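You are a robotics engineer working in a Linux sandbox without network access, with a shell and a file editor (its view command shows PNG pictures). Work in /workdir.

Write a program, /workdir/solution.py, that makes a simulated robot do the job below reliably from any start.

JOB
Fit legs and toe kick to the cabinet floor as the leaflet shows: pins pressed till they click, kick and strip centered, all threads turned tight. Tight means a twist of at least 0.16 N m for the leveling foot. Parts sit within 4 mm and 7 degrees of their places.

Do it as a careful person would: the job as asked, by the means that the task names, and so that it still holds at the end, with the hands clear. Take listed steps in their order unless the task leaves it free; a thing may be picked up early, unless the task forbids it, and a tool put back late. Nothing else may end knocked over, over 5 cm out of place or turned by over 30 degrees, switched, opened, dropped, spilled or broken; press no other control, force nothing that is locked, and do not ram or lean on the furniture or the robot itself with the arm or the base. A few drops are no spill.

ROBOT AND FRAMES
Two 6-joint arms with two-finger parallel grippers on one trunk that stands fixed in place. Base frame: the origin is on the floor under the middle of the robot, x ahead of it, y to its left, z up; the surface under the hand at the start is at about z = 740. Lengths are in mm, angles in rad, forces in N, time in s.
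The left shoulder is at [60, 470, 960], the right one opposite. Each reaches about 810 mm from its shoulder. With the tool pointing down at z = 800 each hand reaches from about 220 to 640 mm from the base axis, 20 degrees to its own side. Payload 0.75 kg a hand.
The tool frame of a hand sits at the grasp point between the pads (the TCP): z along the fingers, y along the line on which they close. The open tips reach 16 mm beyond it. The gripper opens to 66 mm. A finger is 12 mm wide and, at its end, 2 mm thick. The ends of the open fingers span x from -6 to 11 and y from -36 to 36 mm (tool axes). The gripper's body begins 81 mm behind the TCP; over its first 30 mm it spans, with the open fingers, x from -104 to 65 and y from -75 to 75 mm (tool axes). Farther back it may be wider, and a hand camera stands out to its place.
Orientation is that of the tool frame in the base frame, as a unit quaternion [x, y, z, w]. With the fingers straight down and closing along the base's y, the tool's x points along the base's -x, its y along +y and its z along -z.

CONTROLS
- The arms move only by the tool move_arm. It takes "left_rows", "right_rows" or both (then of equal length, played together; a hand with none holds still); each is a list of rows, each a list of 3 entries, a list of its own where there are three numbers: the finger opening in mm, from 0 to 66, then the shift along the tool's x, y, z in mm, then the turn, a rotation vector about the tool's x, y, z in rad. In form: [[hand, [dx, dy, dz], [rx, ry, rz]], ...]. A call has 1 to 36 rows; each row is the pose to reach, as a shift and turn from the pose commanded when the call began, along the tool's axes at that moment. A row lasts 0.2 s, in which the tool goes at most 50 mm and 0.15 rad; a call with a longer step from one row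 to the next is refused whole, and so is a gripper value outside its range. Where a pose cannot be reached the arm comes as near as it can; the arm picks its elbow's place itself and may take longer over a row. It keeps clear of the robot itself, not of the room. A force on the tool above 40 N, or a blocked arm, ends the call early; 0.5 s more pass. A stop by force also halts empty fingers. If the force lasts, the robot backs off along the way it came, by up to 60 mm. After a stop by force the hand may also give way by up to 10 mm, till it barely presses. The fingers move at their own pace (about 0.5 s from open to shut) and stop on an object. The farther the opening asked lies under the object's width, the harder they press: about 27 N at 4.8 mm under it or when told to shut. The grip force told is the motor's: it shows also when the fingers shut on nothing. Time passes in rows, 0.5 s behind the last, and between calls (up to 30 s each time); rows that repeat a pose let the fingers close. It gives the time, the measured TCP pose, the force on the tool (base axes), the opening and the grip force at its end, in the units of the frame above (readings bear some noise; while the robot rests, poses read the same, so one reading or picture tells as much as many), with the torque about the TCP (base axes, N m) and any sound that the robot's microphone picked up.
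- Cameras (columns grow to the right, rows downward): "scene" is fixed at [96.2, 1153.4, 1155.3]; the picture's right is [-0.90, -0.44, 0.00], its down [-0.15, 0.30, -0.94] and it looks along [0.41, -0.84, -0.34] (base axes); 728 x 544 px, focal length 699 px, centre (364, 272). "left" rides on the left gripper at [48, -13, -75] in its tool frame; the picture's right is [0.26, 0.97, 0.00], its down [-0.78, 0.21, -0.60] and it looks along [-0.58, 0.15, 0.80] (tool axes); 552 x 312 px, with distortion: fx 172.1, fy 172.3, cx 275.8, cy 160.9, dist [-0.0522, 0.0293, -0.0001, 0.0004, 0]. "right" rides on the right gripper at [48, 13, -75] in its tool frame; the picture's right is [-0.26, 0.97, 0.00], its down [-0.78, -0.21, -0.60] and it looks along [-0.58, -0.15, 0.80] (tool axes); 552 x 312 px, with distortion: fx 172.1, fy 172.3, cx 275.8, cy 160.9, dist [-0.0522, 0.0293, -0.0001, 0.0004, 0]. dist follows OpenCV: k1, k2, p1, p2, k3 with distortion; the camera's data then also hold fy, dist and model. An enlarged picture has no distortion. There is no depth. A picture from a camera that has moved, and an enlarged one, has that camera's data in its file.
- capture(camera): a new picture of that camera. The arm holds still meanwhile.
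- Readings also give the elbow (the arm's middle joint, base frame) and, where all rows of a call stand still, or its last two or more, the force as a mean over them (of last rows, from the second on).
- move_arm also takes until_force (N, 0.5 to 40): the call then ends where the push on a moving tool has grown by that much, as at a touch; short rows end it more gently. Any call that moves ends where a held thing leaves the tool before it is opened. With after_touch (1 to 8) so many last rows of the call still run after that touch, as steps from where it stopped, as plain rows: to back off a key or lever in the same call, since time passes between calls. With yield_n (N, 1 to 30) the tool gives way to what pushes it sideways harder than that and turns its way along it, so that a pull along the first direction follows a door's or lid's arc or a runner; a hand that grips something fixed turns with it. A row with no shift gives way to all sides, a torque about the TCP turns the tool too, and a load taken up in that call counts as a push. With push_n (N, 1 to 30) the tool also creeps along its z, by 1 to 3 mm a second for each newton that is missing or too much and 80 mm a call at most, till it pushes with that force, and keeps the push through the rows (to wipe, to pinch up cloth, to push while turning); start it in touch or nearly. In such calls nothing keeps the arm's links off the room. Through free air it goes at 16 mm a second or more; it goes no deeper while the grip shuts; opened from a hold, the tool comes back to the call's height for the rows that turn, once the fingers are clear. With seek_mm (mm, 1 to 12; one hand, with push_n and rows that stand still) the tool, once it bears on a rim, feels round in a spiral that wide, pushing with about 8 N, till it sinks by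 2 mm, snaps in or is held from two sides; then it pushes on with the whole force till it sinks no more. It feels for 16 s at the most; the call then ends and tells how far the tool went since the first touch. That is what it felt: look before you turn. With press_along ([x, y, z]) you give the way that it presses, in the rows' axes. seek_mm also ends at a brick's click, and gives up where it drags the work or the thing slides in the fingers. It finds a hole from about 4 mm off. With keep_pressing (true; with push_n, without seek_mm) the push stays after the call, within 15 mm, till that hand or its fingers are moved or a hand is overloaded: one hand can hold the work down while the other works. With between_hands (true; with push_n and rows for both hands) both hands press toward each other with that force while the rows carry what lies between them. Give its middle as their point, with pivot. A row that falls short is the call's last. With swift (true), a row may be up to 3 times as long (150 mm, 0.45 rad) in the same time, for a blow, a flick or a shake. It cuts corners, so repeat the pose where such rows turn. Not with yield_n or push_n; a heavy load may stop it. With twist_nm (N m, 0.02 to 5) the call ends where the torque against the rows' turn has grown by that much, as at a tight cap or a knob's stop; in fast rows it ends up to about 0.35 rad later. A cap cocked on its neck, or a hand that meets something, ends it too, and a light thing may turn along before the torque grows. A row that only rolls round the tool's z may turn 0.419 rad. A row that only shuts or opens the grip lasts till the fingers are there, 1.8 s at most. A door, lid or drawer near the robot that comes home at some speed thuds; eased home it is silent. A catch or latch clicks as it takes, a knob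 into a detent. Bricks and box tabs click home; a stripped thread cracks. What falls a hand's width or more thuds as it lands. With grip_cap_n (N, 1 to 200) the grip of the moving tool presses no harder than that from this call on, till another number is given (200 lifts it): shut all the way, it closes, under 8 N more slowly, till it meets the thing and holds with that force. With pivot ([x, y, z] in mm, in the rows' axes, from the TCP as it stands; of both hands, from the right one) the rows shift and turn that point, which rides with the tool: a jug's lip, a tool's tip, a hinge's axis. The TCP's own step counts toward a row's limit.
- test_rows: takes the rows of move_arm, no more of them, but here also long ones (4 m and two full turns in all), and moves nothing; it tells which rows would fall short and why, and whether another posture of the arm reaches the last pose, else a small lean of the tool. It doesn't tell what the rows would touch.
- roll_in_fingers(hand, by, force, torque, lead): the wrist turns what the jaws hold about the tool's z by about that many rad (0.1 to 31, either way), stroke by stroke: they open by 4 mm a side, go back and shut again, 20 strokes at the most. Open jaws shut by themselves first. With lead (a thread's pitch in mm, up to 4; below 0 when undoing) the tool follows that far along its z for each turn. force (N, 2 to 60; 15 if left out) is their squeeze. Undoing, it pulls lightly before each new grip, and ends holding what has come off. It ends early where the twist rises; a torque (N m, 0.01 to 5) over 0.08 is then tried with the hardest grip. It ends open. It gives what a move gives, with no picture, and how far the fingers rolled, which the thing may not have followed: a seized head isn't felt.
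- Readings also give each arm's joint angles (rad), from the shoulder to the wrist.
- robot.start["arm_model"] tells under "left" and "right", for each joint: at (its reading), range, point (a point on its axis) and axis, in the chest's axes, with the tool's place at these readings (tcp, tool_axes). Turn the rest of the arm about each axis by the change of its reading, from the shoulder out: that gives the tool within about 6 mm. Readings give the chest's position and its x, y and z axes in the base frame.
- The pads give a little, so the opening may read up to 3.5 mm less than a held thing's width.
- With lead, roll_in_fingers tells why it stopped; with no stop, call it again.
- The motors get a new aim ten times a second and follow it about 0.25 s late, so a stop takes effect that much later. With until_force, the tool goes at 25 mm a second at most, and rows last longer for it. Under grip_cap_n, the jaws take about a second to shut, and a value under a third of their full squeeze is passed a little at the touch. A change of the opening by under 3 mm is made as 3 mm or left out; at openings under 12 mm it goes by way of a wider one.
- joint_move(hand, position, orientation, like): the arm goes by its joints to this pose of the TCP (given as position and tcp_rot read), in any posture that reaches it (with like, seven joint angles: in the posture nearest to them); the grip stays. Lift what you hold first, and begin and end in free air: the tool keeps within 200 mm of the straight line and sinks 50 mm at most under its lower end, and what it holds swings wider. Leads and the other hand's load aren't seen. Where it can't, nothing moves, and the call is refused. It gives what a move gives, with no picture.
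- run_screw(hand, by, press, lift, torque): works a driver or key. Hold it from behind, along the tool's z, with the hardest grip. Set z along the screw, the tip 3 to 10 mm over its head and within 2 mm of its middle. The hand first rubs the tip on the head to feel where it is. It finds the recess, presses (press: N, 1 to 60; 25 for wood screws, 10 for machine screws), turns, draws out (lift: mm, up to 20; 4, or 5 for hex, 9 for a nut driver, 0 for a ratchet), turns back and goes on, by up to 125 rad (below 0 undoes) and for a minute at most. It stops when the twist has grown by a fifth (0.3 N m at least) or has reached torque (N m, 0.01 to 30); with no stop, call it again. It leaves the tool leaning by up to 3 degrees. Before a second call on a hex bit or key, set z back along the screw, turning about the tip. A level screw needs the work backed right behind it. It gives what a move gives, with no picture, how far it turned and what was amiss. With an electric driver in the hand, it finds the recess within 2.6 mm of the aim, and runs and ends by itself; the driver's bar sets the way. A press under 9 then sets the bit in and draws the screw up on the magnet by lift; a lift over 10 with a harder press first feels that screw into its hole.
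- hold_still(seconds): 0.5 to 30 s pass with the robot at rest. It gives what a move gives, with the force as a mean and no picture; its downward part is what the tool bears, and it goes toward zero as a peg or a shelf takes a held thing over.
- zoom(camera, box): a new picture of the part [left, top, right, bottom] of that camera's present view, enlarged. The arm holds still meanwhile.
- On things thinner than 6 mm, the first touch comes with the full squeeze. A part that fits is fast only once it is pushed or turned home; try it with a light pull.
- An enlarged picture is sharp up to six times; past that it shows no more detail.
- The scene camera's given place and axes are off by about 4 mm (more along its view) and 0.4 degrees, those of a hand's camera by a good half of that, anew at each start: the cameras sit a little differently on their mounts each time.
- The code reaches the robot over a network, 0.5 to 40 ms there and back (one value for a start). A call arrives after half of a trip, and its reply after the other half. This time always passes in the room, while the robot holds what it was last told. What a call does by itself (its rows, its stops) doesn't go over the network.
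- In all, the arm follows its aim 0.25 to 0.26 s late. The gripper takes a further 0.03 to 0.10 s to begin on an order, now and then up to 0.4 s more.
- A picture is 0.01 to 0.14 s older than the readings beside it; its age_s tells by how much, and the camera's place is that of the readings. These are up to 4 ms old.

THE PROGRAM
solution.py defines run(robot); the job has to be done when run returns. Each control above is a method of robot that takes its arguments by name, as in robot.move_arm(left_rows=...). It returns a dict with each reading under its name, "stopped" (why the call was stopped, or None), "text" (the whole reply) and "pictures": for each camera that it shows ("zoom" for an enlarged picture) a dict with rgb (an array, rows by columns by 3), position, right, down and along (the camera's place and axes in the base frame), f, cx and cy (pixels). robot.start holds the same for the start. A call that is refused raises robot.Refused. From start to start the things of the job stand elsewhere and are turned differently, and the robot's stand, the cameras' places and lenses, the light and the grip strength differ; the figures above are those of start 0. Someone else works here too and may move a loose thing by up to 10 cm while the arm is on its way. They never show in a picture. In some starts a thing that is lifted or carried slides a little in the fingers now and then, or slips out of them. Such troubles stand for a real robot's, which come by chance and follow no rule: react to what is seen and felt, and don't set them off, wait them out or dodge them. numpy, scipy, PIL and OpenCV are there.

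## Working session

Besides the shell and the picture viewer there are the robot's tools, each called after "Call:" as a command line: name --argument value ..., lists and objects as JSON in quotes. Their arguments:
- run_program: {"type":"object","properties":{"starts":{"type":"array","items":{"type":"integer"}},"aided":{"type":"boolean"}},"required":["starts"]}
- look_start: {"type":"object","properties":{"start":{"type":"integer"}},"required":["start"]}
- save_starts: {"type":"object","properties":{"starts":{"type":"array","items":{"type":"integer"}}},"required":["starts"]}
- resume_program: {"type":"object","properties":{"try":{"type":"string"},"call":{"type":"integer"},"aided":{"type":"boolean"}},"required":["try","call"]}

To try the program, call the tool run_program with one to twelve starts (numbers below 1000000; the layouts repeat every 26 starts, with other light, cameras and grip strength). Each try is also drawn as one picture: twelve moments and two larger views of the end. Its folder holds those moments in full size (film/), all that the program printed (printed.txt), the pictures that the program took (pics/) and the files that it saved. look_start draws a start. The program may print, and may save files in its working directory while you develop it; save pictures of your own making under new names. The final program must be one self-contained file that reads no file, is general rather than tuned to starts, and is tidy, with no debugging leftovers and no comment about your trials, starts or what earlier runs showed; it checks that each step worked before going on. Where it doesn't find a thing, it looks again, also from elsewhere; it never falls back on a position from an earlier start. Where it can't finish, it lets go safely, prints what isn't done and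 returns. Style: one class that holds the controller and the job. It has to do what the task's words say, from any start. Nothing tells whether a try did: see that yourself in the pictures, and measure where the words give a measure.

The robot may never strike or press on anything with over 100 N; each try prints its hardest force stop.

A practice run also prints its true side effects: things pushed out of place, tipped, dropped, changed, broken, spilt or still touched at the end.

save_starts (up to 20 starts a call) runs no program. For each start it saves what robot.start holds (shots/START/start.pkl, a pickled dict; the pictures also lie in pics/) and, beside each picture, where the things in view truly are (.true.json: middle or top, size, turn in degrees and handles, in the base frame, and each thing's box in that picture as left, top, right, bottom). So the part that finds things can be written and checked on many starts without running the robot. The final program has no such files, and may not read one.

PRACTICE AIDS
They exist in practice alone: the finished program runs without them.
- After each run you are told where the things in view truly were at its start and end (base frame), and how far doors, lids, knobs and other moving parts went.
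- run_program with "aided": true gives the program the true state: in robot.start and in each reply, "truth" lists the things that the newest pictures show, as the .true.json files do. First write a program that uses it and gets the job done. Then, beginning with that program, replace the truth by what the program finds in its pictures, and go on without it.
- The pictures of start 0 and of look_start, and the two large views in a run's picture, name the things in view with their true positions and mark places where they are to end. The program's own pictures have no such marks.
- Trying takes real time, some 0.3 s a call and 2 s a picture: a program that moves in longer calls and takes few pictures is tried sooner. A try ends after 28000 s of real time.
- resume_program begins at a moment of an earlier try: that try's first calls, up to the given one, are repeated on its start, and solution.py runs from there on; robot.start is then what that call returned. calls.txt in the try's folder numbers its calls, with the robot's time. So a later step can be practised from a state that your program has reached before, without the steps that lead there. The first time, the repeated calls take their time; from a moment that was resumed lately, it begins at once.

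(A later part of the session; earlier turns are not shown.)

```bash
cd /workdir; cat src/g_look.py src/h_plan.py
```

```text
    # ------------------------------------------------------------ looking

    def snap(self, hand, box):
        """An enlarged picture of a part of the hand camera's view."""
        arm = self.arms[hand]
        view = make_view(self.robot.zoom(camera=hand, box=[float(b) for b in box])['pictures']['zoom'])
        arm.read = view.given @ inv(arm.given_mount)
        arm.q = inverse(hand, arm.read)
        view.hand, view.q, view.width = hand, arm.q, int(round(arm.width))
        self.locate(view)
        return view

    def locate(self, view):
        """Give a view its camera pose, as far as the arm's errors are known by now."""
        view.tool = self.pose_at(view.hand, view.q)
        view.T = view.tool @ self.arms[view.hand].mount
        view.screens = [(fingers(view.width, 1.5), view.tool)]
        view.white = self.arms[view.hand].white

    def look(self, hand, points, margin=10.):
        """A picture enlarged around world points, with a margin in mm."""
        return self.snap(hand, box_around(self.arms[hand].lens, self.tool(hand) @ self.arms[hand].mount, points, margin))

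    def look_across(self, points, margin=10.):
        """A picture of the fixed camera, enlarged around world points."""
        box = box_around(self.scene, self.scene.T, points, margin)
        view = make_view(self.robot.zoom(camera='scene', box=box)['pictures']['zoom'])
        view.T = self.scene.T @ inv(self.scene.given) @ view.given
        view.screens = [(part, self.tool(hand)) for hand, arm in self.arms.items() for part in (fingers(int(arm.width), 1.5), BODY)]
        return view

    def align_scene(self):
        """Correct the fixed camera's pose by where it sees the panel."""
        view = self.look_across(apply(self.panel.T, part_points('panel')), 25)
        others = screens_of(t for t in self.things if t is not self.panel)
        shifts = square(24, 24, 3) @ view.T[:3, :3].T
        start = best_votes('panel', [self.panel.T], [view], shifts, 3, others)[0][1]
        found = fit(SHAPES['panel'], self.panel.T, spread(10, .6), [view], others, 6, start)
        if found.score > .35:
            self.scene.T = self.panel.T @ inv(found.T) @ self.scene.T

    def viewpoint(self, hand, aim, reach, R):
        """The tool pose with axes R from which aim shows just above the finger tips, reach away."""
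        sight = R @ unit([-.2, .08 * SIDE[hand], 1])
        return frame(aim - sight * reach - R @ self.arms[hand].mount[:3, 3], R)

    def overlook(self, hand, aim, reach=330., yaw=0., tilt=0., roll=0.):
        """Go to look down on a point, leaning more where the arm is short, and take a wide picture."""
        away = np.asarray(aim) - shoulder(hand)
        outward = np.cross(unit(away * [1, 1, 0]), EZ)
        for lean in np.array([0, 8, 16, 24, 32, 40, -10, -20]) * DEG:
            goal = self.viewpoint(hand, aim, reach, turn(outward * lean) @ pointing(yaw, tilt, roll))
            if self.joints_for(hand, goal) is not None and self.clearance(apply(goal, self.bulk(hand))) > 25:
                self.travel(hand, goal)
                size = self.arms[hand].lens.size
                return self.snap(hand, size[[0, 1, 0, 1]] * [.24, 0, .76, .52])
        return None

    # ------------------------------------------------------------ calibration

    def measure_fingers(self, hand):
        """Fix the camera's place on the hand by where it sees the finger tips."""
        arm = self.arms[hand]
        view = self.look(hand, apply(self.tool(hand), [[0, -36, 8], [0, 36, 8]]), 14)
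        view.T, view.screens = arm.given_mount, []
        model, prior = finger_tips(arm.width), spread(2.5, .2, lever=FINGER_TIP)
        tips = max((fit(model, frame(), prior, [view], blur=9, start=frame([x, y, 0]))
                    for x in (-2.5, 0, 2.5) for y in (-2.5, 0, 2.5)), key=lambda found: found.score)
        if tips.score > .6:
            arm.mount = arm.finger_mount = moved(arm.given_mount, FINGER_TIP - apply(tips.T, FINGER_TIP))
        return tips.score > .6

    def panel_guesses(self, view):
        """Poses of the panel that would explain a blue label in the view."""
        r, g, b = np.moveaxis(smoothed(view) + 1, 2, 0)
        blue = cv2.morphologyEx(((b > 1.15 * r) & (b > .95 * g)).astype(np.uint8), cv2.MORPH_CLOSE, np.ones((3, 3)))
        for contour in cv2.findContours(blue, cv2.RETR_EXTERNAL, cv2.CHAIN_APPROX_NONE)[0]:
            middle, size, angle = cv2.minAreaRect(on_plane(view, contour[:, 0], PANEL_TOP)[:, :2].astype(np.float32))
            if 95 < max(size) < 175 and 10 < min(size) < 34:
                for half in (0, PI):
                    R = turn(EZ * (angle * DEG + half + (size[0] < size[1]) * PI / 2))
                    yield frame([*middle, PANEL_TOP], R) @ frame([0, -62, 0])

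    def sight_panel(self, view):
        """Find the panel in a view however wrong the arm reads, and learn the arm's errors from it."""
        panel, loose = SHAPES['panel'], spread(40, 8)
        best = fit(panel, self.panel.T, loose, [view], blur=12) if self.panel else Record(score=0)
        for guess in self.panel_guesses(view):
            for tilt in np.array([(0, 0), (4, 0), (-4, 0), (0, 4), (0, -4), (5, 5), (-5, 5), (5, -5), (-5, -5)]) * DEG:
                if best.score < .62:
                    start = nudged(guess @ frame([0, 62, 0]), np.r_[0, 0, 0, tilt, 0]) @ frame([0, -62, 0])
                    best = max(best, fit(panel, start, loose, [view], blur=14), key=lambda found: found.score)
        if best.score < .55 or best.seen < 120:
            return False
        if self.panel is None:
            self.panel = Record(kind='panel', T=upright(best.T, PANEL_TOP), fitted=True)
            self.things.append(self.panel)
        noise = best.cov + spread(.5, .07, lever=view.T[:3, 3] - best.T[:3, 3])
        self.sightings.append((view.hand, view.q, inv(view.T) @ best.T, np.linalg.cholesky(np.linalg.inv(noise)).T))
        self.solve_errors()
        return True

    def solve_errors(self):
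        """The joint errors, camera turns and panel pose that best explain all sightings of the panel."""
        scale = np.r_[np.r_[2, 2, 2, 4, 4, 4, np.full(6, .5), np.full(6, .25), np.full(3, .25)] * DEG, .15, .15, .3]
        tips, panel = frame(FINGER_TIP), self.panel.T

        def unpack(x):
            for arm, part in zip(self.arms.values(), x[3:].reshape(2, -1) * scale):
                arm.error = part[:18]
                arm.mount = tips @ frame(part[21:], turn(part[18:21])) @ inv(tips) @ arm.finger_mount
            self.panel.T = nudged(panel, np.r_[x[:2], 0, 0, 0, x[2] * DEG])

        def misfit(x):
            unpack(x)
            return np.concatenate([x[3:]] + [
                weight @ gap(self.pose_at(hand, q) @ self.arms[hand].mount @ seen, self.panel.T)
                for hand, q, seen, weight in self.sightings])

        unpack(least_squares(misfit, np.zeros(3 + 2 * len(scale)), loss='soft_l1', f_scale=2., max_nfev=15).x)

    def calibrate(self, hand):
        """Look at the panel from several postures; returns the views."""
        side, views, good = SIDE[hand], [], 0
        for aim in ((430, 130), (380, 60), (380, 220), (480, 130), (330, 130), (430, -40), (430, 320)):
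            if self.panel is None:
                views.append(self.overlook(hand, [*aim, TABLE], 350, -.6 * side))
                if views[-1] and not self.sight_panel(views[-1]):
                    self.sight_panel(self.snap(hand, [0, 0, *self.arms[hand].lens.size]))
        if self.panel is None:
            raise Trouble('the panel was not found')
        for yaw, tilt, roll, reach in ((-50, 0, 0, 330), (5, 10, -22, 300), (-110, 18, 12, 300), (-165, -10, 20, 300),
                                       (-70, -15, 0, 300), (-30, 25, 15, 320), (-90, 5, -15, 330), (-10, 0, 0, 330)):
            if good < 5:
                aim = self.panel.T[:3, 3] + [15, 20 * side, 0]
                views.append(self.overlook(hand, aim, reach, yaw * DEG * side, tilt * DEG, roll * DEG * side))
                good += bool(views[-1]) and self.sight_panel(views[-1])
        if good < 3:
            raise Trouble('the %s hand could not be calibrated' % hand)
        return [view for view in views if view]

    def sweep(self, hand, spots):
        views = [self.overlook(hand, [*spot, TABLE]) for spot in spots]
        return [view for view in views if view]

    def survey(self):
        """Calibrate both arms, take pictures of the whole table and find the things on it."""
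        views = []
        self.things = [thing for thing in self.things if thing.kind in ('platform', 'panel')]
        self.park('right')
        for hand, spots in SWEEPS.items():
            for yaw, y in ((0, 420), (-1, 300), (-.5, 150)):
                self.overlook(hand, [400, y * SIDE[hand], TABLE], yaw=yaw * SIDE[hand])
                if self.measure_fingers(hand):
                    break
            self.set_fingers(hand, 0)
            own = self.calibrate(hand) + self.sweep(hand, spots)
            self.park(hand)
            self.arms[hand].white = table_colour(own, self.panel.T)
            views += own
        for view in views:
            self.locate(view)
        for kind in ('kick', 'strip', 'block'):
            bar = find_bar(kind, views, screens_of(self.things), TABLE + 6 * (kind == 'kick'))
            if bar.score > .45:
                self.things.append(bar)
                if kind == 'kick':
                    self.things.append(Record(kind='stand', T=moved(bar.T, -6 * EZ), fitted=False))
                    self.things.append(find_leaflet(views, bar.T[:3, 3], screens_of(self.things)))
        for kind in ('pin', 'socket', 'foot', 'clip', 'leg'):
            self.things += find_parts(kind, views, self.things, LOOKS[kind][0])
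        self.align_scene()

    def forget(self, thing):
        """Note that a part is no longer where it was."""
        self.things = [other for other in self.things if other is not thing]
        self.lost.append(thing)

    def loose(self, kind):
        """The parts of a kind that are still to be fitted, after searching for whatever is missing."""
        if not any(thing.kind == kind and not thing.fitted for thing in self.things + self.lost):
            self.lost.append(Record(kind=kind, T=self.panel.T, fitted=False))
        while self.lost:
            self.rediscover(self.lost[0])
            self.lost.pop(0)
        return [thing for thing in self.things if thing.kind == kind and not thing.fitted]

    def rediscover(self, thing):
        """Look for a part around where it last was, then all over the table."""
        kind, place = thing.kind, middle_of(thing)
        near = 'left' if place[1] > 0 else 'right'
        ghosts = [a for a in self.vacant if a.kind == kind and sum(norm(middle_of(a) - middle_of(b)) < 15 for b in self.vacant) > 1]
        views, best = [], Record(score=0.)
        rounds = [(near, place[:2] + np.array([(55, 0), (-55, 0)])),
                  (near, place[:2] + np.array([(130, 90), (130, -90), (-110, 90), (-110, -90)])),
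                  *((hand, [*SWEEPS[hand], (430, 130), (310, 130)]) for hand in sorted(SIDE, key=near.__ne__))]
        for (hand, spots), enough in zip(rounds, (.55, .5, .5, .42)):
            self.park(OTHER[hand])
            self.arms[hand].opening = 0.
            views += self.sweep(hand, spots)
            if kind in BARS:
                found = [find_fallen(kind, views, self.things)]
            else:
                found = (part for downs, panel in ((None, None), (DOWNS[kind], None), (DOWNS[kind], self.panel))
                         for part in find_parts(kind, views, self.things + ghosts, 1, downs, panel))
            for part in found:
                best = max(best, part, key=lambda part: part.score)
                if best.score > .6:
                    break
            if best.score > enough + .1 * (kind in BARS):
                thing.T = best.T
                self.things.append(thing)
                return
        raise Trouble('a %s was not found' % kind)

    def follow_panel(self, hand):
        """Find the panel again, and move the parts that are fitted to it along."""
        arm = self.arms[hand]
        for aside, yaw in ((0, -50), (90, 0), (-90, -90)):
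            view = self.overlook(hand, self.panel.T[:3, 3] + aside * EY, 350, yaw * DEG * SIDE[hand])
            if view is None:
                continue
            if arm.held:
                view.screens.append((SHAPES[arm.held.thing.kind], self.carried(hand)))
            poses = [self.panel.T @ frame(R=turn(EZ * a * DEG)) for a in range(-24, 25, 3)]
            fits = []
            for T in [self.panel.T, *(T for _, T in best_votes('panel', poses, [view], square(110, 110, 5), 5)[:3])]:
                parts = [(s, T @ inv(self.panel.T) @ P) for s, P in screens_of(self.fitted.values())]
                fits.append(fit(SHAPES['panel'], T, slide(8, 3), [view], parts, 8))
            found = max(fits, key=lambda found: found.score * min(found.seen, 150))
            if found.score > .5 and found.seen > 80:
                change = upright(found.T, PANEL_TOP) @ inv(self.panel.T)
                for thing in (self.panel, *self.fitted.values()):
                    thing.T = change @ thing.T
                return
        raise Trouble('the panel was not found again')

    # ------------------------------------------------------------ planning

    def hardness(self, hand, tools, rise=45.):
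        """The strain of the arm at tool poses; infinite where it can't get there from rise above."""
        high, offset = tools.copy(), self.arms[hand].error[:6]
        high[..., 2, 3] += rise
        able = True
        for T in (high, tools):
            true = inverse(hand, T)
            q = true - offset
            able = able & ((q > LOWEST_JOINTS + .02) & (q < HIGHEST_JOINTS - .02)).all(-1) & (true[..., 2] > LOWEST_JOINTS[2])
        return np.where(able, strain(q, tools), np.inf)

    def crowding(self, tool, opening, skip):
        """The price of little room for the hand at a pose."""
        points = apply(tool, hand_points(2 * int(opening / 2)))
        near = np.linalg.norm(points - apply(tool, FINGER_TIP), axis=1) < opening / 2 + 25
        tips, body = self.clearance(points[near], skip), self.clearance(points[~near], skip)
        return over(5, tips, 4) + over(12, body, 4) if tips > 0 and body > 3 else np.inf

    def room(self, points, skip):
        """How far points on the table or the panel lie from the known things."""
        return np.min([distance(SHAPES[t.kind], apply(inv(t.T), points + EZ * z)) for t in self.things
                       if not any(t is other for other in skip) for z in (3, 14)], 0)

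    def rests(self, thing, goal):
        """Poses, grouped by looks, in which a part can be set down at free places; on its side too if it has fallen over."""
        kind, s = thing.kind, SHAPES[thing.kind]
        if kind in BARS:
            return [twins(kind, T) for T in (self.panel.T @ LANES[kind], *self.bar_places(thing), *self.trestles(thing))]
        spots, panel = SPOTS.copy(), SHAPES['panel']
        inside = (abs(apply(inv(self.panel.T), spots)[:, :2]) < panel.high[:2] - s.radius).all(1)
        edge = distance(panel, apply(inv(self.panel.T), spots + 9 * EZ))
        spots[inside, 2] = PANEL_TOP
        room = np.minimum(self.room(spots, [thing, self.panel]), np.where(inside, np.inf, edge + 10))
        need = norm((s.high - s.low)[:2]) / 2 + 26
        spots, room = spots[room > need], np.minimum(room[room > need], need + 40)
        reach = [np.linalg.norm(spots - shoulder(hand), axis=1) for hand in SIDE]
        chosen, groups = [], []
        for far, count in ((np.maximum(*reach), 8), (np.linalg.norm(spots - middle_of(thing), axis=1) / 2, 4),
                           (np.linalg.norm(spots - goal[:3, 3], axis=1) / 2, 4)):
            chosen += list(np.argsort(far - room)[:count])
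        for k, down in enumerate(DOWNS[kind]):
            if k == 0 or (kind != 'pin' and thing.T[2, 2] < .5 and abs(down[2]) < .5):
                folds = (FOLDS.get(kind, 1) or 24) if down[2] == -1 else 1
                groups += [[resting(kind, down, spot, 2 * PI * (step / 24 + n / folds), spot[2]) for n in range(folds)]
                           for spot in spots[np.unique(chosen)] for step in range(24 // folds)]
        return groups

    def bar_places(self, bar):
        """Poses in which a bar stands free on the table, near a shoulder or near where it is."""
        poses = np.array([frame(spot, turn(EZ * k * PI / 8)) for spot in SPOTS[::2] for k in range(8)])
        points = poses[:, None, :3, 3] + poses[:, None, :3, 0] * np.linspace(-190, 190, 13)[:, None]
        inside = ((points > SPOTS.min(0) - 25) & (points < SPOTS.max(0) + 50)).all((1, 2))
        room = self.room(points[inside].reshape(-1, 3), [bar]).reshape(-1, 13).min(1)
        poses, room = poses[inside][room > 30], np.minimum(room[room > 30], 80)
        ranks = [np.argsort(np.linalg.norm(poses[:, :3, 3] - p, axis=1) / 6 - room)[:12] for p in (*map(shoulder, SIDE), bar.T[:3, 3])]
        return poses[np.unique(ranks)]

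    def trestles(self, bar):
        """Poses of a strip that has rolled over on top of two feet, where a level hand can turn it back."""
        if bar.kind != 'strip' or bar.T[2, 2] > .7 or ('foot', 3) not in self.fitted:
            return []
        tops = [apply(self.panel.T @ seat, EZ * SHAPES['foot'].high[2]) for seat in FITS['foot'].seats]
        downs = DOWNS['strip'][:1 + int(bar.T[2, 2] < -.7)]
        return [resting('strip', down, (a + b) / 2, np.arctan2(*(b - a)[1::-1]), a[2]) for down in downs
                for i, j in ((0, 1), (2, 3), (0, 2), (1, 3)) for a, b in ((tops[i], tops[j]), (tops[j], tops[i]))]

    def plan(self, thing, goals, rise, relay=True, onward=None):
        """The first carry on the easiest way of a part to one of the goals, or None.

        Where one carry can't do it, the part is set down on the way and taken anew, maybe by the other hand.
        onward is the motion that follows at the goal, for which the hand needs room as well.
        """
        kind = thing.kind
        sources = [(T, lean * DEG, twist * DEG) for T in twins(kind, thing.T)
                   for lean in LEANS.get(kind, [0]) for twist in TWISTS.get(kind, [0])]
        places = [[T for T, _, _ in sources], goals] + (self.rests(thing, goals[0]) if relay else [])
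        poses, first = np.concatenate(places), np.cumsum([0] + [len(place) for place in places])
        choices = [(hand, hold) for hand in SIDE for hold in holds(kind)]
        backs = np.array([inv(hold.T) for hold in holds(kind)])
        tools = poses[:, None] @ backs
        level = (kind in BARS) | (abs(tools[..., 2, 1]) < .2)
        aloft = (kind == 'strip') & (poses[:, 2, 3] > PANEL_TOP + 100) & (np.arange(len(poses)) >= first[2])
        tools[:first[1]] = np.array([swung(kind, *source) for source in sources]) @ backs
        cost = np.full((len(poses), 2, len(backs)), np.inf)
        p, h = np.nonzero(level & (tools[..., 2, 2] < np.where(aloft, .1, -.45)[:, None]))
        for k, hand in enumerate(SIDE):
            cost[p, k, h] = self.hardness(hand, tools[p, h], np.where(p < first[1], 40, rise))
        cost = cost.reshape(len(poses), -1)
        cost[:first[1]] += [[over(abs(lean), 0, .12) + over(abs(twist), 0, .2) + bool(lean or twist)] for _, lean, twist in sources]
        cost[first[1]:first[2]] = 1.5 * cost[first[1]:first[2]] + [hold.price for _, hold in choices]
        cost[first[2]:] += [1 if hold.price == SPARE else hold.price for _, hold in choices]

        def opening(p, n, hold):
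            misfit = abs(np.array(sources[p][1:])).sum() if n == 0 and kind != 'strip' else 0
            return min(66., hold.width + (8 if n == 1 else 14) + 28 * misfit)

        least, checked = np.minimum.reduceat(cost, first[:-1]), set()
        while True:
            total, stops = cheapest_stops(least, 3.)
            stances = [(first[n] + cost[first[n]:first[n + 1], h].argmin(), n, h) for n, h in stops]
            if checked.issuperset(stances):
                break
            for p, n, h in set(stances) - checked:
                tool, room = tools[p, h % len(backs)], opening(p, n, choices[h][1])
                fouls = n == 0 and play(kind, inv(tool) @ poses[p], room) < 0
                cost[p, h] += np.inf if fouls else self.crowding(tool, room, [thing])
                if n == 1 and onward is not None:
                    cost[p, h] += 2 * self.crowding(onward @ tool, room, [thing])
                least[n, h] = cost[first[n]:first[n + 1], h].min()
            checked.update(stances)
        if not stances:
            return None
        (p, _, h), (end, _, _) = stances[:2]
        hand, hold = choices[h]
        return Record(cost=total, thing=thing, hand=hand, hold=hold, source=poses[p], opening=opening(p, 0, hold),
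                      stance=inv(poses[p]) @ tools[p, h % len(backs)], goal=poses[end], way=end - first[1],
                      last=len(stances) == 2)

    def easiest(self, tools, opening, skip=()):
        """The hand and the pose, out of some tool poses, that are the easiest."""
        best = np.inf, None, None
        for hand in SIDE:
            cost = self.hardness(hand, np.array(tools))
            for k in np.argsort(cost):
                if cost[k] < best[0]:
                    best = min(best, (cost[k] + self.crowding(tools[k], opening, skip), hand, tools[k]), key=lambda b: b[0])
        if best[1] is None:
            raise Trouble('no hand reaches the place')
        return best[1:]
```

```bash
cd /workdir; cat src/i_pick.py src/k_screw.py src/l_job.py src/z_run.py
```

```text
    # ------------------------------------------------------------ fine motion

    def glide(self, hand, path, pace=.3, load=0., **options):
        """Follow a joint path with the aim led by what sag and friction hold back, and by load at its end."""
        lead = self.lead(hand, path[-1], np.clip((path[-1] - path[0]) / (.5 * PLAY), -1, 1))
        return self.follow(hand, [*(q + lead for q in path), path[-1] + lead + load], pace, **options)

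    def slide_to(self, hand, goal, pace=.3, load=0., start=None):
        """Move the tool straight to a pose."""
        path = self.line(hand, self.tool(hand) if start is None else start, goal)
        if path is None:
            raise Trouble('the %s hand cannot reach its aim' % hand)
        first = self.arms[hand].q if start is None else self.joints_for(hand, start, .1)
        if not self.glide(hand, [first, *path], pace, load):
            raise Trouble('the %s hand met something' % hand)
        return path[-1] - self.arms[hand].q

    def trace(self, hand, poses, pace, load=0., **options):
        """Go through close-set tool poses under a steady load; tells whether nothing stopped the hand."""
        path = [self.joints_for(hand, T, .1) for T in poses]
        if any(q is None for q in path):
            raise Trouble('the %s hand cannot reach its aim' % hand)
        lead = [self.lead(hand, q, np.clip((q - p) / PLAY, -1, 1)) for p, q in zip(path, path[1:])]
        return self.follow(hand, [q + ahead + load for q, ahead in zip(path, lead[:1] + lead)], pace, **options)

    def way_up(self, hand, T, height):
        """Joint path from T straight up or, where the arm is too short for that, back along the fingers."""
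        paths = [self.line(hand, T, moved(T, way * height / way[2])) for way in (EZ, T[:3, 2]) if abs(way[2]) > .4]
        return max(filter(None, paths), key=lambda path: min(path[-1][2], .4), default=None) or self.raised(hand, T, T[2, 3] + height)

    def lower(self, hand, goal, lift=15., pace=.4):
        """Come down on a pose from lift above it, every joint moving, so that friction acts the same each time."""
        arm = self.arms[hand]
        q, up = self.joints_for(hand, goal, .08), self.way_up(hand, goal, lift)
        if q is None or up is None:
            raise Trouble('the %s hand cannot reach its aim' % hand)
        way = np.where(abs(q - up[-1]) < 2.5 * PLAY, 2.5 * PLAY * np.where(q - up[-1] < -.004, -1, 1), q - up[-1])
        back, lead = self.lead(hand, q, np.sign(q - way - arm.q)), self.lead(hand, q, np.sign(way))
        if not self.follow(hand, [arm.q + back, q - way + back, q - way + lead, q + lead], pace):
            raise Trouble('the %s hand met something' % hand)
        return q - arm.q

    def learn(self, hand, short, share=1.):
        arm = self.arms[hand]
        arm.trim = np.clip(arm.trim + share * short, -.07, .07)

    def load(self, hand, force, point):
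        """How far the joints' aims must lie ahead to press with force at a world point."""
        _, axes, pivots = chain(hand, self.arms[hand].q)
        return np.cross(axes, (point - pivots) / 1000) @ force / STIFFNESS

    def settle(self, hand, goal, point=FINGER_TIP, sideways=1., vertical=1.5, tries=4):
        """Bring a point of the tool to where it belongs at goal, learning what the soft joints leave undone."""
        arm = self.arms[hand]
        free = max(arm.force[2], 4)
        for attempt in range(tries):
            short = self.lower(hand, goal) if attempt or self.tool(hand)[2, 3] < goal[2, 3] + 12 else self.slide_to(hand, goal, .4)
            miss = apply(goal, point) - apply(self.tool(hand), point)
            if arm.force[2] > free + 8 and miss[2] < 0:
                break
            self.learn(hand, short, .8 if attempt < 2 else .5)
            if norm(miss[:2]) < sideways and abs(miss[2]) < vertical:
                break
        return miss

    def hover(self, hand, goal):
        """Travel to above a pose and come down on it."""
        above = moved(goal, EZ * 15)
        self.travel(hand, above if self.joints_for(hand, above, .06) is not None else goal)
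        self.learn(hand, self.lower(hand, goal, pace=.5))

    def rise(self, hand, height, pace=.5):
        arm, level = self.arms[hand], self.tool(hand)[2, 3] + height
        for _ in range(2):
            path = self.way_up(hand, self.tool(hand), max(level - self.tool(hand)[2, 3], 1))
            if path and self.glide(hand, [arm.q, *path], pace):
                return
            if arm.held and not self.grips(hand):
                raise Trouble('the %s has left the fingers' % arm.held.thing.kind)
        raise Trouble('the %s hand cannot rise' % hand)

    def withdraw(self, hand):
        """Rise till the hand is in free air, where its fingers could also shut."""
        for _ in range(4):
            if min(self.clearance(apply(self.tool(hand), self.bulk(hand, opening))) for opening in (None, 0)) < 8:
                self.rise(hand, 30, .4)

    # ------------------------------------------------------------ picking

    def nearby(self, place, skip=()):
        """Screens of the things around a place."""
        skip = (*skip, *(arm.held.thing for arm in self.arms.values() if arm.held))
        return screens_of([t for t in self.things if not any(t is other for other in skip)
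                           and distance(SHAPES[t.kind], apply(inv(t.T), [place]))[0] < 110])

    def sight(self, hand, thing, T, *others):
        """Look closely at a resting thing that should be at T, or else at one of some other poses."""
        s, tip = SHAPES[thing.kind], apply(self.tool(hand), FINGER_TIP)
        points = apply(T, part_points(thing.kind))
        view = self.look(hand, points[np.linalg.norm(points - tip, axis=1) < 260], 14)
        prior = spread([5, 5, 1.5], [.7, .7, 5], lever=apply(T, s.middle) - T[:3, 3])
        screens = self.nearby(T[:3, 3], [thing])
        return max([fit(s, pose, prior, [view], screens, view.f / 35) for pose in (T, *others)], key=lambda found: found.score)

    def measure_held(self, hand, view=None):
        """Measure how the part lies in the fingers, searching wider where it seems to have slid."""
        arm, held = self.arms[hand], self.arms[hand].held
        s, points = SHAPES[held.thing.kind], apply(held.T, part_points(held.thing.kind))
        if not self.grips(hand):
            raise Trouble('the %s has left the fingers' % held.thing.kind)

        def measure(view, T):
            own = Record(**{**vars(view), 'T': arm.mount, 'screens': [(fingers(view.width, .7), frame())]})
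            return fit(s, T, spread([2, .5, 2], [.8, 3, .8], lever=held.hold.pinch - T[:3, 3]), [own], (), view.f / 60)

        near = apply(self.tool(hand), points[np.linalg.norm(points, axis=1) < 130])
        found = measure(view or self.look(hand, near, 8), held.T)
        if found.score < max(.55, .8 * held.score):
            view, pinch = self.look(hand, near, 25), frame(held.hold.pinch)
            down = -self.tool(hand)[2, :3] * [1, 0, 1]
            found = max((measure(view, pinch @ frame(down * fall + x * EX, turn(EY * a * DEG)) @ inv(pinch) @ held.T)
                         for fall in range(0, 60 if held.thing.kind == 'kick' else 30, 5)
                         for x, a in ((0, 0), (-5, 0), (5, 0), (0, -10), (0, 10))),
                        key=lambda found: found.score)
        if found.score < (.35 if held.thing.kind == 'leg' else .42):
            raise Trouble('the %s does not lie in the fingers as it should' % held.thing.kind)
        held.T, held.score = found.T, found.score

    def sight_held(self, hand, view=None):
        """Measure how the part lies in the fingers and make sure that it is still held well."""
        held = self.arms[hand].held
        self.measure_held(hand, view)
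        if (apply(inv(held.T), held.hold.pinch) - held.hold.point)[2] > 11:
            raise Trouble('the %s has slid in the fingers' % held.thing.kind)

    def pick(self, move):
        """Take a part with the planned hold; tells whether it was where it was thought to be."""
        hand, hold, thing = move.hand, move.hold, move.thing
        arm, tool = self.arms[hand], move.source @ move.stance
        self.park(OTHER[hand])
        arm.opening = min(66., move.opening + 12)
        top = apply(move.source, part_points(thing.kind))[:, 2].max()
        self.hover(hand, moved(tool, EZ * max(top + 18 - apply(tool, FINGER_TIP)[2], 35)))
        found = self.sight(hand, thing, move.source)
        if not credible(thing.kind, found):
            self.vacant.append(Record(kind=thing.kind, T=thing.T))
            self.forget(thing)
            return False
        thing.T = found.T
        arm.opening = move.opening
        self.settle(hand, found.T @ move.stance, hold.pinch, 1.5, 2., 3)
        grip = inv(self.tool(hand)) @ found.T @ move.stance @ hold.T
        grip[1, 3] -= apply(grip, hold.point)[1]
        arm.held = Record(thing=thing, hold=hold, T=grip, score=0., source=found.T)
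        for _ in range(3):
            self.set_fingers(hand, 0, grip_cap_n=200)
            if self.grips(hand):
                self.rise(hand, 30, .35)
                self.sight_held(hand)
                return True
            self.set_fingers(hand, move.opening)
        arm.held = None
        self.rise(hand, max(top + 18 - apply(tool, FINGER_TIP)[2], 35))
        return False

    # ------------------------------------------------------------ screwing

    def stroke_for(self, foot):
        """The hand and the tool poses, in the foot's frame, of the best clockwise stroke around a foot."""
        best = -np.inf, None, None
        for hold in holds('foot'):
            lean = angle_between(hold.T[2, :3], -EZ)
            if lean < .65 and hold.price < SPARE:
                tools = np.array([frame(R=turn(-EZ * a * DEG)) @ inv(hold.T) for a in range(0, 720, 10)])
                for hand in SIDE:
                    world = frame(foot.T[:3, 3]) @ tools
                    extra = self.hardness(hand, world, 25) - over(lean, 0, .5)
                    smooth = abs(np.diff(inverse(hand, world), axis=0)).max(1) < .5
                    spans = ''.join('x' if ok else ' ' for ok in (extra[1:] < 4) & (extra[:-1] < 4) & smooth)
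                    span = max(spans.split() or [''], key=len)
                    worth = min(len(span), 16) - 8 * lean
                    if len(span) > 3 and worth > best[0]:
                        best = worth, hand, tools[spans.index(span):][:len(span) + 1]
        if best[1] is None:
            raise Trouble('no hand can turn the foot')
        return best[1:]

    def twist(self, hand):
        """The torque with which the hand turns clockwise about the vertical."""
        axis = self.tool(hand)[:3, 2]
        return self.arms[hand].torque @ axis / axis[2]

    def straddle(self, hand, foot, stance):
        """Bring the open fingers around a foot; tells whether it was seen on its leg."""
        self.arms[hand].opening = 62.
        self.hover(hand, frame(foot.T[:3, 3] + 35 * EZ) @ stance)
        found = self.sight(hand, foot, foot.T)
        if credible('foot', found):
            foot.T[:2, 3] = found.T[:2, 3]
            self.settle(hand, frame(foot.T[:3, 3]) @ stance)
        return credible('foot', found)

    def clutch(self, hand):
        """Take the foot with a grip that slips before the thread can suffer."""
        self.set_fingers(hand, 0, grip_cap_n=CLUTCH)
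        if not 39 < self.arms[hand].width < 49:
            raise Trouble('the fingers missed the foot')

    def spin(self, hand, foot, stroke, start, floor):
        """Turn a foot stroke by stroke till it resists; the open hand begins and ends at the pose numbered start."""
        at, turns, free = start, 0., True
        while free and turns < 3.5:
            poses = frame(foot.T[:3, 3]) @ stroke
            if at and not self.trace(hand, poses[at::-1], 3.3, swift=True):
                raise Trouble('the %s hand met something' % hand)
            self.clutch(hand)
            for part in np.array_split(np.arange(1, len(poses)), np.ceil((len(poses) - 1) / 14)):
                free = self.trace(hand, poses[part[0] - 1:part[-1] + 1], 3., swift=True, twist_nm=TIGHT)
                free &= self.twist(hand) < .6 * TIGHT
                turns += len(part) / 36
                foot.T[2, 3] = max(foot.T[2, 3] - .85 * THREAD_PITCH * len(part) / 36, floor)
                if not free:
                    break
            self.set_fingers(hand, 62)
            at = int(np.argmin([norm(gap(T, self.tool(hand))[3:]) for T in poses]))
        if at != start:
            self.trace(hand, poses[np.linspace(at, start, abs(at - start) + 1).round().astype(int)], 2., swift=True)

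    def wring(self, hand, foot):
        """Turn a foot on by a few degrees at a time; tells whether it resists as a tight one does."""
        self.clutch(hand)
        start = moved(self.tool(hand), -foot.T[:3, 3])
        for degrees in (3, 7, 11, 15, 20, 25, 30, 35, 40):
            self.slide_to(hand, frame(foot.T[:3, 3], turn(-EZ * degrees * DEG)) @ start)
            twist = self.twist(hand)
            if twist > 1.4 * TIGHT:
                break
        self.set_fingers(hand, 62)
        return twist > TIGHT

    def tighten(self, foot, seat):
        """Screw a foot down and make sure that it is tight; tells whether the foot was on its leg."""
        hand, stroke = self.stroke_for(foot)
        stroke, start = frame(-EZ) @ stroke @ frame(5 * EZ), max(len(stroke) // 2 - 2, 0)
        self.park(OTHER[hand])
        for _ in range(4):
            if not self.straddle(hand, foot, stroke[start]):
                return False
            self.spin(hand, foot, stroke, start, seat[2, 3])
            self.rise(hand, 35)
            if not self.straddle(hand, foot, stroke[start]):
                return False
            tight = self.wring(hand, foot)
            self.rise(hand, 35)
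            if tight:
                return True
        raise Trouble('a foot did not get tight')

    # ------------------------------------------------------------ the job

    def bring(self, kind, place, rise, onward=None):
        """Get a part of a kind into a hand with a hold that suits a place in the panel's frame; returns that hand."""
        for _ in range(7):
            choice = self.loose(kind)
            choice, goals = [self.busy] if self.busy else choice, twins(kind, self.panel.T @ place)
            moves = [self.plan(thing, goals, rise, False, onward) for thing in choice]
            if min(move.cost if move else np.inf for move in moves) > (11 if kind == 'pin' else 3):
                moves = [self.plan(thing, goals, rise, True, onward) for thing in choice]
            if not any(moves):
                self.make_room(choice[0])
                continue
            move = min(filter(None, moves), key=lambda move: move.cost)
            self.busy = move.thing
            if self.pick(move):
                if move.last:
                    self.arms[move.hand].held.T = self.arms[move.hand].held.T @ inv(goals[move.way]) @ goals[0]
                    return move.hand
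                self.put_down(move.hand, move.goal)
            if self.clock > self.deadline:
                break
        raise Trouble('the %s could not be taken' % kind)

    def make_room(self, thing):
        """Stand the loose kick on a free place if it is near a part that no hand can take."""
        for kick in self.things:
            near = kick.kind == 'kick' and distance(SHAPES['kick'], apply(inv(kick.T), [middle_of(thing)]))[0] < 150
            move = near and kick is not thing and not kick.fitted and self.plan(kick, [
                twin for T in self.bar_places(kick) for twin in twins('kick', T)
                if distance(SHAPES['kick'], apply(inv(T), [middle_of(thing)]))[0] > 150], 60, False)
            if move:
                return self.pick(move) and self.put_down(move.hand, move.goal)
        raise Trouble('no hand can bring a %s to its place' % thing.kind)

    def stage_strip(self):
        """Lay the strip ready on the panel if the fitted kick would keep the hand from taking it."""
        strip, lane, things = self.loose('strip')[0], self.panel.T @ LANES['strip'], self.things
        self.things = [thing for thing in things if thing.kind != 'kick'] + [
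            Record(kind='kick', T=self.panel.T @ FITS['kick'].seats[0] @ frame(R=turn(-EX * a))) for a in (0, .11)]
        goals = twins('strip', self.panel.T @ FITS['strip'].seats[0] @ hooked('strip', 1, 1, FITS['strip'].entry))
        move = self.plan(strip, goals, 35, False)
        self.things, self.busy = things, strip
        staging = self.plan(strip, twins('strip', lane), 130, move is None)
        if staging and (move is None or move.cost > staging.cost + 4):
            self.put_down(self.bring('strip', LANES['strip'], 130), lane)
        self.busy = None

    def insert(self, kind, slot):
        """Put a part of a kind into its place; returns its seat as measured."""
        way, place = FITS[kind], FITS[kind].seats[slot]
        base = self.fitted.get((way.base, slot), self.panel)
        if kind == 'strip':
            place = inv(self.panel.T) @ self.fitted['kick', 0].T @ inv(FITS['kick'].seats[0]) @ place
            place[0, 3] = 0
        if kind in BARS:
            start = place @ hooked(kind, 1, 1, way.entry)
            hand = self.bring(kind, start, 35, self.panel.T @ place @ inv(self.panel.T @ start) if kind == 'kick' else None)
            seat = self.hook(hand, base, place, way)
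        else:
            hand = self.bring(kind, place, way.entry + 30)
            self.busy.clicks = self.clicks
            seat = self.enter(hand, base, place, way)
            if kind == 'pin' and self.clicks == self.busy.clicks:
                home = moved(self.tool(hand), -EZ * (self.carried(hand) - seat)[2, 3])
                self.push(hand, home, apply(seat, 7 * EZ), (13, 19))
        self.release(hand, 14 if kind == 'foot' else 10)
        self.busy.T = self.panel.T @ place @ frame(EZ * THREAD_TRAVEL * (kind == 'foot'))
        if kind in ('socket', 'leg', 'clip'):
            self.confirm(hand, self.busy, seat)
        self.withdraw(hand)
        return seat

    def finish(self, kind, seat):
        """Click, tighten or centre the part that was just put in; tells whether it was there."""
        if kind == 'pin':
            return self.clicks > self.busy.clicks or self.press(self.busy, seat)
        if kind == 'foot':
            return self.tighten(self.busy, seat)
        return kind not in BARS or self.centre(self.busy)

    def complete(self, kind, slot):
        """Fit one part, starting over where something goes wrong."""
        self.busy, seat, last = None, None, Trouble('a %s does not stay in its place' % kind)
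        self.deadline = self.clock + PATIENCE
        for attempt in range(8):
            try:
                if attempt:
                    self.recover()
                if kind == 'kick' and not (self.busy and self.busy.kind == kind):
                    self.stage_strip()
                if seat is None:
                    seat = self.insert(kind, slot)
                if self.finish(kind, seat):
                    self.fitted[kind, slot], self.busy.fitted = self.busy, True
                    if kind not in BARS:
                        self.busy.T = self.panel.T @ FITS[kind].seats[slot]
                    return
                seat = None
            except self.mishaps as trouble:
                last = trouble
            if self.clock > self.deadline:
                break
        raise last

    def recover(self):
        """Get both hands empty and into free air."""
        for hand, arm in self.arms.items():
            held = arm.held
            if held and arm.width < 3:
                arm.held = None
                held.thing.T = self.tool(hand) @ held.T
                self.forget(held.thing)
            elif not held and arm.opening == 0 and arm.width > 3:
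                self.set_fingers(hand, arm.width + 12)
            self.withdraw(hand)
            if arm.held:
                self.lay_aside(hand)

    def work(self):
        """Do the leaflet's steps in their order."""
        steps = [(kind, slot) for kind, way in FITS.items() for slot in range(len(way.seats))]
        try:
            try:
                self.survey()
            except self.mishaps:
                self.recover()
                self.survey()
            while steps:
                self.complete(*steps[0])
                steps.pop(0)
        except self.mishaps as trouble:
            print('Stopped because %s. Not done: %s.' % (trouble, ', '.join('%s %d' % (k, n + 1) for k, n in steps)))
        for hand in SIDE:
            try:
                self.recover()
                self.park(hand)
            except self.mishaps as trouble:
                print('The %s hand stays where it is: %s.' % (hand, trouble))


def run(robot):
    CabinetBase(robot).work()
```

```bash
cd /workdir; cat src/j_place.py
```

```text
    # ------------------------------------------------------------ placing

    def carried(self, hand):
        """Where the held part is."""
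        return self.tool(hand) @ self.arms[hand].held.T

    def lookout(self, hand, target, above, focus):
        """A tool pose near above from which the target shows well around focus, past the held part."""
        arm, s = self.arms[hand], SHAPES[target.kind]
        points, others, best = self.bulk(hand), self.nearby(focus, [target]), (-1, None)
        need = 12 if arm.held.thing.kind in BARS else 6
        for up, out, count in ((0, 0, 1), (5, 25, 6), (10, 50, 8), (45, 50, 8), (60, 50, 8)):
            for angle in np.arange(count) * 2 * PI / count:
                T = moved(above, [out * np.cos(angle), out * np.sin(angle), up])
                if self.joints_for(hand, moved(T, EZ * 15)) is None or any(
                        self.clearance(apply(T, points) + EZ * z) < need for z in (0, 15, 30, 45)):
                    continue
                view = Record(T=T @ arm.mount, f=arm.lens.f * 3, centre=arm.lens.centre * 3, size=arm.lens.size * 3,
                              screens=[(fingers(int(arm.width), 1.5), T), (SHAPES[arm.held.thing.kind], T @ arm.held.T)])
                P, _, weight = visible_edges(view, s, target.T, others)
                worth = weight @ np.exp(-(np.linalg.norm(P - focus, axis=1) / 45) ** 2) * (1 - out / 250 - up / 200)
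                best = max(best, (worth, T), key=lambda pair: pair[0])
        return above if best[1] is None else best[1]

    def sight_target(self, hand, target, focus):
        """Measure the held part and the thing that it goes to in one picture; None where that isn't seen."""
        held = self.arms[hand].held
        radius = 150 if held.thing.kind in BARS else 50
        own = apply(self.carried(hand), part_points(held.thing.kind))
        own = own[np.linalg.norm(own - self.tool(hand)[:3, 3], axis=1) < 110]
        theirs = apply(target.T, part_points(target.kind))
        view = self.look(hand, np.vstack([own, focus, theirs[np.linalg.norm(theirs - focus, axis=1) < radius]]), 6)
        self.sight_held(hand, view)
        screens = [(SHAPES[held.thing.kind], self.carried(hand)), *self.nearby(focus, [target])]
        lean = 1. if target.kind in ('leg', 'clip', 'kick') else .25
        prior = spread([2.5, 2.5, .7], [lean, lean, 1.2], lever=focus - target.T[:3, 3])
        found = max((fit(SHAPES[target.kind], target.T, prior, [view], screens, view.f / k) for k in (45, 110)),
                    key=lambda found: found.score)
        return found.T if found.score > .45 else None

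    def aim(self, hand, target, place, above, focus):
        """Find the target from near above, a pose of the held part; all are given in the panel's frame.

        Returns where the panel is, going by the target, whose own place on it is place.
        """
        for _ in range(3):
            spot = apply(self.panel.T, focus)
            self.hover(hand, self.lookout(hand, target, self.panel.T @ above @ inv(self.arms[hand].held.T), spot))
            T = self.sight_target(hand, target, spot)
            if T is not None:
                return T @ inv(place)
            self.follow_panel(hand)
        raise Trouble('the %s was not seen where it should be' % target.kind)

    def sight_across(self, hand, target, T, nose):
        """Correct how the held part lies to the target, which is at T, by the fixed camera's side view."""
        arm = self.arms[hand]
        held, now = arm.held, self.carried(hand)
        own, theirs, point = SHAPES[held.thing.kind], SHAPES[target.kind], apply(now, nose)
        points = np.vstack([apply(now, part_points(held.thing.kind)), apply(T, part_points(target.kind))])
        view = self.look_across(points[np.linalg.norm(points - point, axis=1) < 110], 12)
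        others = screens_of(t for t in self.things if t is not target and t is not held.thing)
        found = fit(theirs, T, spread(3, .2, lever=point - T[:3, 3]), [view], others + [(own, now)], 12)
        if found.score < .55 or found.seen < 40:
            return
        view.T = T @ inv(found.T) @ view.T
        ray = aligning(EZ, point - apply(self.tool(hand), arm.mount[:3, 3]))
        prior = spread([.6, .6, 1.6], .35, ray, point - now[:3, 3])
        found = fit(own, now, prior, [view], others + [(theirs, T)], 7)
        if found.score > .55 and norm(apply(found.T, nose) - point) < 3.3:
            held.T = inv(self.tool(hand)) @ found.T

    def peck(self, hand, seat, entry, nose, aside):
        """Try once to dip the held part's nose into its opening, which it meets entry above its seat."""
        back = inv(self.arms[hand].held.T)
        touch, dip = (moved(seat, aside + seat[:3, 2] * (entry - depth)) @ back for depth in (2, 6))
        self.lower(hand, touch, 17, .3)
        miss = apply(touch @ inv(back), nose) - apply(self.carried(hand), nose)
        self.slide_to(hand, dip, .2, start=touch)
        height = (apply(self.carried(hand), nose) - apply(seat, nose)) @ seat[:3, 2]
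        if height < entry - 3:
            return True
        self.rise(hand, 8, .3)
        self.learn(hand, inverse(hand, moved(touch, miss * [1, 1, 0])) - inverse(hand, touch), .5)
        return False

    def enter(self, hand, target, place, way):
        """Bring the held part into its opening and down to place, in the panel's frame; returns that seat."""
        held, nose, entry = self.arms[hand].held, EZ * way.nose, way.entry
        level = THREAD_TRAVEL * (held.thing.kind == 'foot')
        base = inv(self.panel.T) @ target.T
        for attempt in range(4):
            panel = self.aim(hand, target, base, moved(place, EZ * (entry + 20)), apply(place, nose + EZ * entry))
            seat = panel @ place
            self.travel(hand, moved(seat, EZ * (entry + 20)) @ inv(held.T))
            self.settle(hand, moved(seat, EZ * (entry + 5)) @ inv(held.T), apply(held.T, nose), .9, 2.5, 2)
            if attempt % 2 == 0:
                self.sight_across(hand, target, panel @ base, nose)
            for k in range(4):
                aside = turn(EZ * (attempt + k * 2 * PI / 3)) @ EX * (.6 * (attempt + 1) if k else 0)
                if self.peck(hand, seat, entry, nose, aside):
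                    started = entry < 20 or self.sink(hand, seat, entry - 13, 2) < 4
                    if started and level + self.sink(hand, seat, level, way.force) < way.slack:
                        return seat
                    self.rise(hand, entry + 5 - (inv(seat) @ self.carried(hand))[2, 3], .3)
        raise Trouble('the %s did not go in' % held.thing.kind)

    def hook(self, hand, target, place, way):
        """Hook the held bar into what takes it and press it down to place, in the panel's frame; returns that seat."""
        held, entry = self.arms[hand].held, way.entry
        kind, base = held.thing.kind, inv(self.panel.T) @ target.T
        for attempt in range(4):
            seat = self.aim(hand, target, base, moved(place, EZ * (entry + 25)), place[:3, 3]) @ place
            wide = (1, 1.5, .6, 1.2)[attempt]

            def tool_at(lean, aside, height):
                return seat @ hooked(kind, lean, aside, height) @ inv(held.T)

            def height():
                return apply(inv(seat) @ self.carried(hand), BARS[kind].edge)[2]

            if kind == 'kick':
                self.travel(hand, moved(tool_at(1, wide, entry + 30), 12 * seat[:3, 1]))
            self.hover(hand, tool_at(1, wide, entry + 20))
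            self.settle(hand, tool_at(1, wide, entry + 7), apply(held.T, BARS[kind].edge), 1., 2.5, 2)
            down = self.load(hand, -3 * EZ, seat[:3, 3] + entry * EZ)
            self.slide_to(hand, tool_at(1, wide, entry - 3), .15, down)
            touch = height()
            across = self.load(hand, -2 * np.sign(BARS[kind].aside) * seat[:3, 1], seat[:3, 3] + entry * EZ)
            if (self.trace(hand, [tool_at(1, aside, entry - 3) for aside in (wide, 0, -.5)], .08, down + across)
                    and self.trace(hand, [tool_at(k / 4, -.5, entry - 8 + 1.25 * k) for k in range(4, -1, -1)], .2, down + across)
                    and touch - height() > 3.5):
                self.shift(hand, seat, max(height() - 3, 3))
                self.sink(hand, seat, 0, way.force)
                if touch - height() > entry - 7:
                    return seat
            self.rise(hand, entry + 15 - height(), .3)
        raise Trouble('the %s did not go in' % kind)

    def sink(self, hand, seat, level, force):
        """Take the held part down to a level above its seat and press on it; returns how far it stays above that."""
        held, up = self.arms[hand].held, seat[:3, 2]
        now = self.carried(hand)
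        self.slide_to(hand, moved(now, up * (level - (now - seat)[:3, 3] @ up)) @ inv(held.T), .25,
                      self.load(hand, -force * up, apply(self.tool(hand), held.hold.pinch)))
        return (self.carried(hand) - seat)[:3, 3] @ up - level

    def relax(self, hand):
        """Stop pressing, without moving."""
        arm = self.arms[hand]
        self.follow(hand, [arm.q + self.lead(hand, arm.q)], .4)

    def release(self, hand, slack=10.):
        arm = self.arms[hand]
        self.relax(hand)
        thing = arm.held.thing
        thing.T = self.carried(hand)
        self.set_fingers(hand, max(arm.width, arm.held.hold.width) + slack)
        arm.held, tool = None, self.tool(hand)
        if abs(tool[2, 1]) > .6:
            self.slide_to(hand, tool @ frame(-35 * EZ))
        top = apply(thing.T, part_points(thing.kind))[:, 2].max()
        self.rise(hand, max(30, top + 14 - apply(self.tool(hand), FINGER_TIP)[2]))

    def put_down(self, hand, goal):
        """Set the held part down on a free place."""
        held = self.arms[hand].held
        if held.thing.kind == 'kick':
            self.travel(hand, moved(goal, EZ * 50) @ inv(held.T))
            self.measure_held(hand)
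        self.hover(hand, moved(goal, EZ * 14) @ inv(held.T))
        self.slide_to(hand, goal @ inv(held.T), .2, self.load(hand, -4 * EZ, goal[:3, 3]))
        self.release(hand, 14)
        held.thing.T = moved(goal, (held.thing.T - goal)[:3, 3] * [1, 1, 0])

    def lay_aside(self, hand):
        """Set the held part down on a free place that is easy to get to, or else on what lies under it."""
        arm, thing, now = self.arms[hand], self.arms[hand].held.thing, self.carried(hand)
        rests = [T for group in self.rests(thing, now) for T in group]
        rests += [arm.held.source] * bool(arm.held.source[2, 2] < .9)
        poses = np.array([twin for T in rests for twin in (twins(thing.kind, T) if thing.kind == 'pin' else [T])])
        tools = poses @ inv(arm.held.T)
        cost = self.hardness(hand, tools) + np.linalg.norm(tools - self.tool(hand), axis=(1, 2)) / 150 + 20 * abs(tools[:, 2, 1])
        for k in np.argsort(cost)[:60]:
            if cost[k] + self.crowding(tools[k], arm.width + 14, [thing]) < np.inf:
                if self.route(hand, moved(tools[k], EZ * 29)):
                    return self.put_down(hand, poses[k])
        self.send(hand, [moved(arm.command, -EZ * 10 * k) for k in range(1, 30)], until_force=10)
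        self.release(hand)

    # ------------------------------------------------------------ checking and finishing

    def confirm(self, hand, thing, seat):
        """Check by sight that a part stands at its seat, looking from the side if need be."""
        for yaw, limit in ((None, 3.5), (-1., 3.5), (0., 5.)):
            if yaw is not None:
                self.overlook(hand, apply(seat, SHAPES[thing.kind].middle), 210, yaw * SIDE[hand])
            found = self.sight(hand, thing, seat)
            if found.score > .5 and min(norm(gap(found.T, T)[:3]) for T in (seat, thing.T)) < limit:
                return
        raise Trouble('the %s is not at its place' % thing.kind)

    def push(self, hand, tool, point, forces):
        """Press down at a tool pose, harder and harder, till the pin at a point clicks; tells whether it bore the hand."""
        clicks = self.clicks
        for force in forces:
            path = [self.arms[hand].q, self.joints_for(hand, tool, .1)]
            whole = self.glide(hand, path, .2, self.load(hand, -force * EZ, point))
            borne = self.tool(hand)[2, 3] > tool[2, 3] - 8
            if not (whole and borne) or self.clicks > clicks:
                break
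        return borne

    def press(self, pin, seat):
        """Press on a pin's head with the shut fingers till it is home; tells whether the pin was in its hole."""
        top, clicks = apply(seat, 14 * EZ), self.clicks
        hand, tool = self.easiest([frame(top, pointing(yaw, roll=roll)) @ frame(-FINGER_TIP)
                                   for yaw in np.arange(12) * PI / 6 for roll in (0, .2, .4)], 0, [pin])
        self.park(OTHER[hand])
        self.arms[hand].opening = 0.
        for attempt in range(3):
            self.hover(hand, moved(tool, EZ * 30))
            found = self.sight(hand, pin, moved(seat, 4 * EZ), seat)
            off, seen = apply(found.T, 14 * EZ) - top, found.score > .5
            self.settle(hand, moved(tool, off * [seen, seen, 0] + EZ * 11), tries=2)
            borne = self.push(hand, moved(tool, off * [seen, seen, 0]), top, (13, 19, 25, 31)[attempt:])
            self.rise(hand, 30)
            if self.clicks > clicks or (attempt and borne and seen and norm(off) < 3):
                return True
            if not (borne or seen):
                self.forget(pin)
                return False
        raise Trouble('a pin did not click')

    def sight_bar(self, bar):
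        """Measure where a seated bar lies on the panel; tells whether it was seen there."""
        s, place, seen = SHAPES[bar.kind], inv(self.panel.T) @ bar.T, False
        others = screens_of(t for t in self.fitted.values() if t is not bar)
        leans = [frame([0, y, 0], turn(-EX * a * DEG)) for y, a in (((0, 0), (1, 3), (2, 6), (0, -3)) if bar.kind == 'kick'
                                                                    else ((0, 0), (3, 1), (6, 2), (-3, -1)))]
        for end, yaw in ((-1, 0.), (1, 0.), (-1, -.6), (1, -.6)):
            aim = apply(self.panel.T, [165 * end, 70, 80])
            hand = 'left' if aim[1] > 0 else 'right'
            self.park(OTHER[hand])
            self.arms[hand].opening = 0.
            view = self.overlook(hand, aim, 260, yaw * SIDE[hand])
            if view is None:
                continue
            panel = fit(SHAPES['panel'], self.panel.T, spread([4, 4, 1], .4), [view],
                        others + [(s, bar.T @ lean) for lean in leans], 8)
            prior = spread([.3, 1.5, 1], [2.5, .15, .3], panel.T[:3, :3])
            found = max((fit(s, panel.T @ place @ lean, prior, [view], others, 4) for lean in leans), key=lambda f: f.score)
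            if min(panel.score, found.score) > .5:
                length, seen = end_of(view, bar.kind, found.T, end), True
                if length:
                    bar.T = self.panel.T @ inv(panel.T) @ found.T @ frame([end * (length - s.high[0]), 0, 0])
                    break
        return seen

    def centre(self, bar):
        """Bring a seated bar to the middle, and the strip also over its place; tells whether it was in its seat."""
        seat = self.panel.T @ FITS[bar.kind].seats[0]
        for attempt in range(6):
            if not self.sight_bar(bar):
                return False
            along, out, _ = (inv(seat) @ bar.T)[:3, 3]
            if abs(along) < 1.3 + .3 * attempt and (bar.kind == 'kick' or abs(out) < 2 or attempt > 1):
                return True
            move = self.plan(bar, twins(bar.kind, seat), 20, False)
            if move is None:
                break
            hand, hold, arm = move.hand, move.hold, self.arms[move.hand]
            tool = move.source @ move.stance
            self.park(OTHER[hand])
            arm.opening = hold.width + 18
            self.hover(hand, moved(tool, EZ * 45))
            self.settle(hand, tool, hold.pinch, 1., 1.5, 3)
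            arm.held = Record(thing=bar, hold=hold, T=inv(self.tool(hand)) @ bar.T, score=0., source=bar.T)
            self.set_fingers(hand, 0, grip_cap_n=200)
            self.shift(hand, seat @ frame(-1.5 * EY), 3)
            self.sink(hand, seat, 0, 3)
            self.release(hand)
            bar.T = seat
        raise Trouble('the %s could not be centred' % bar.kind)

    def shift(self, hand, seat, level):
        """Bring the held bar to the middle of its seat, at a level above it."""
        goal = seat @ frame(EZ * level)
        for _ in range(3):
            short = self.slide_to(hand, goal @ inv(self.arms[hand].held.T), .15)
            if abs((goal - self.carried(hand))[:3, 3] @ seat[:3, 0]) < .6:
                break
            self.learn(hand, short, .7)
```

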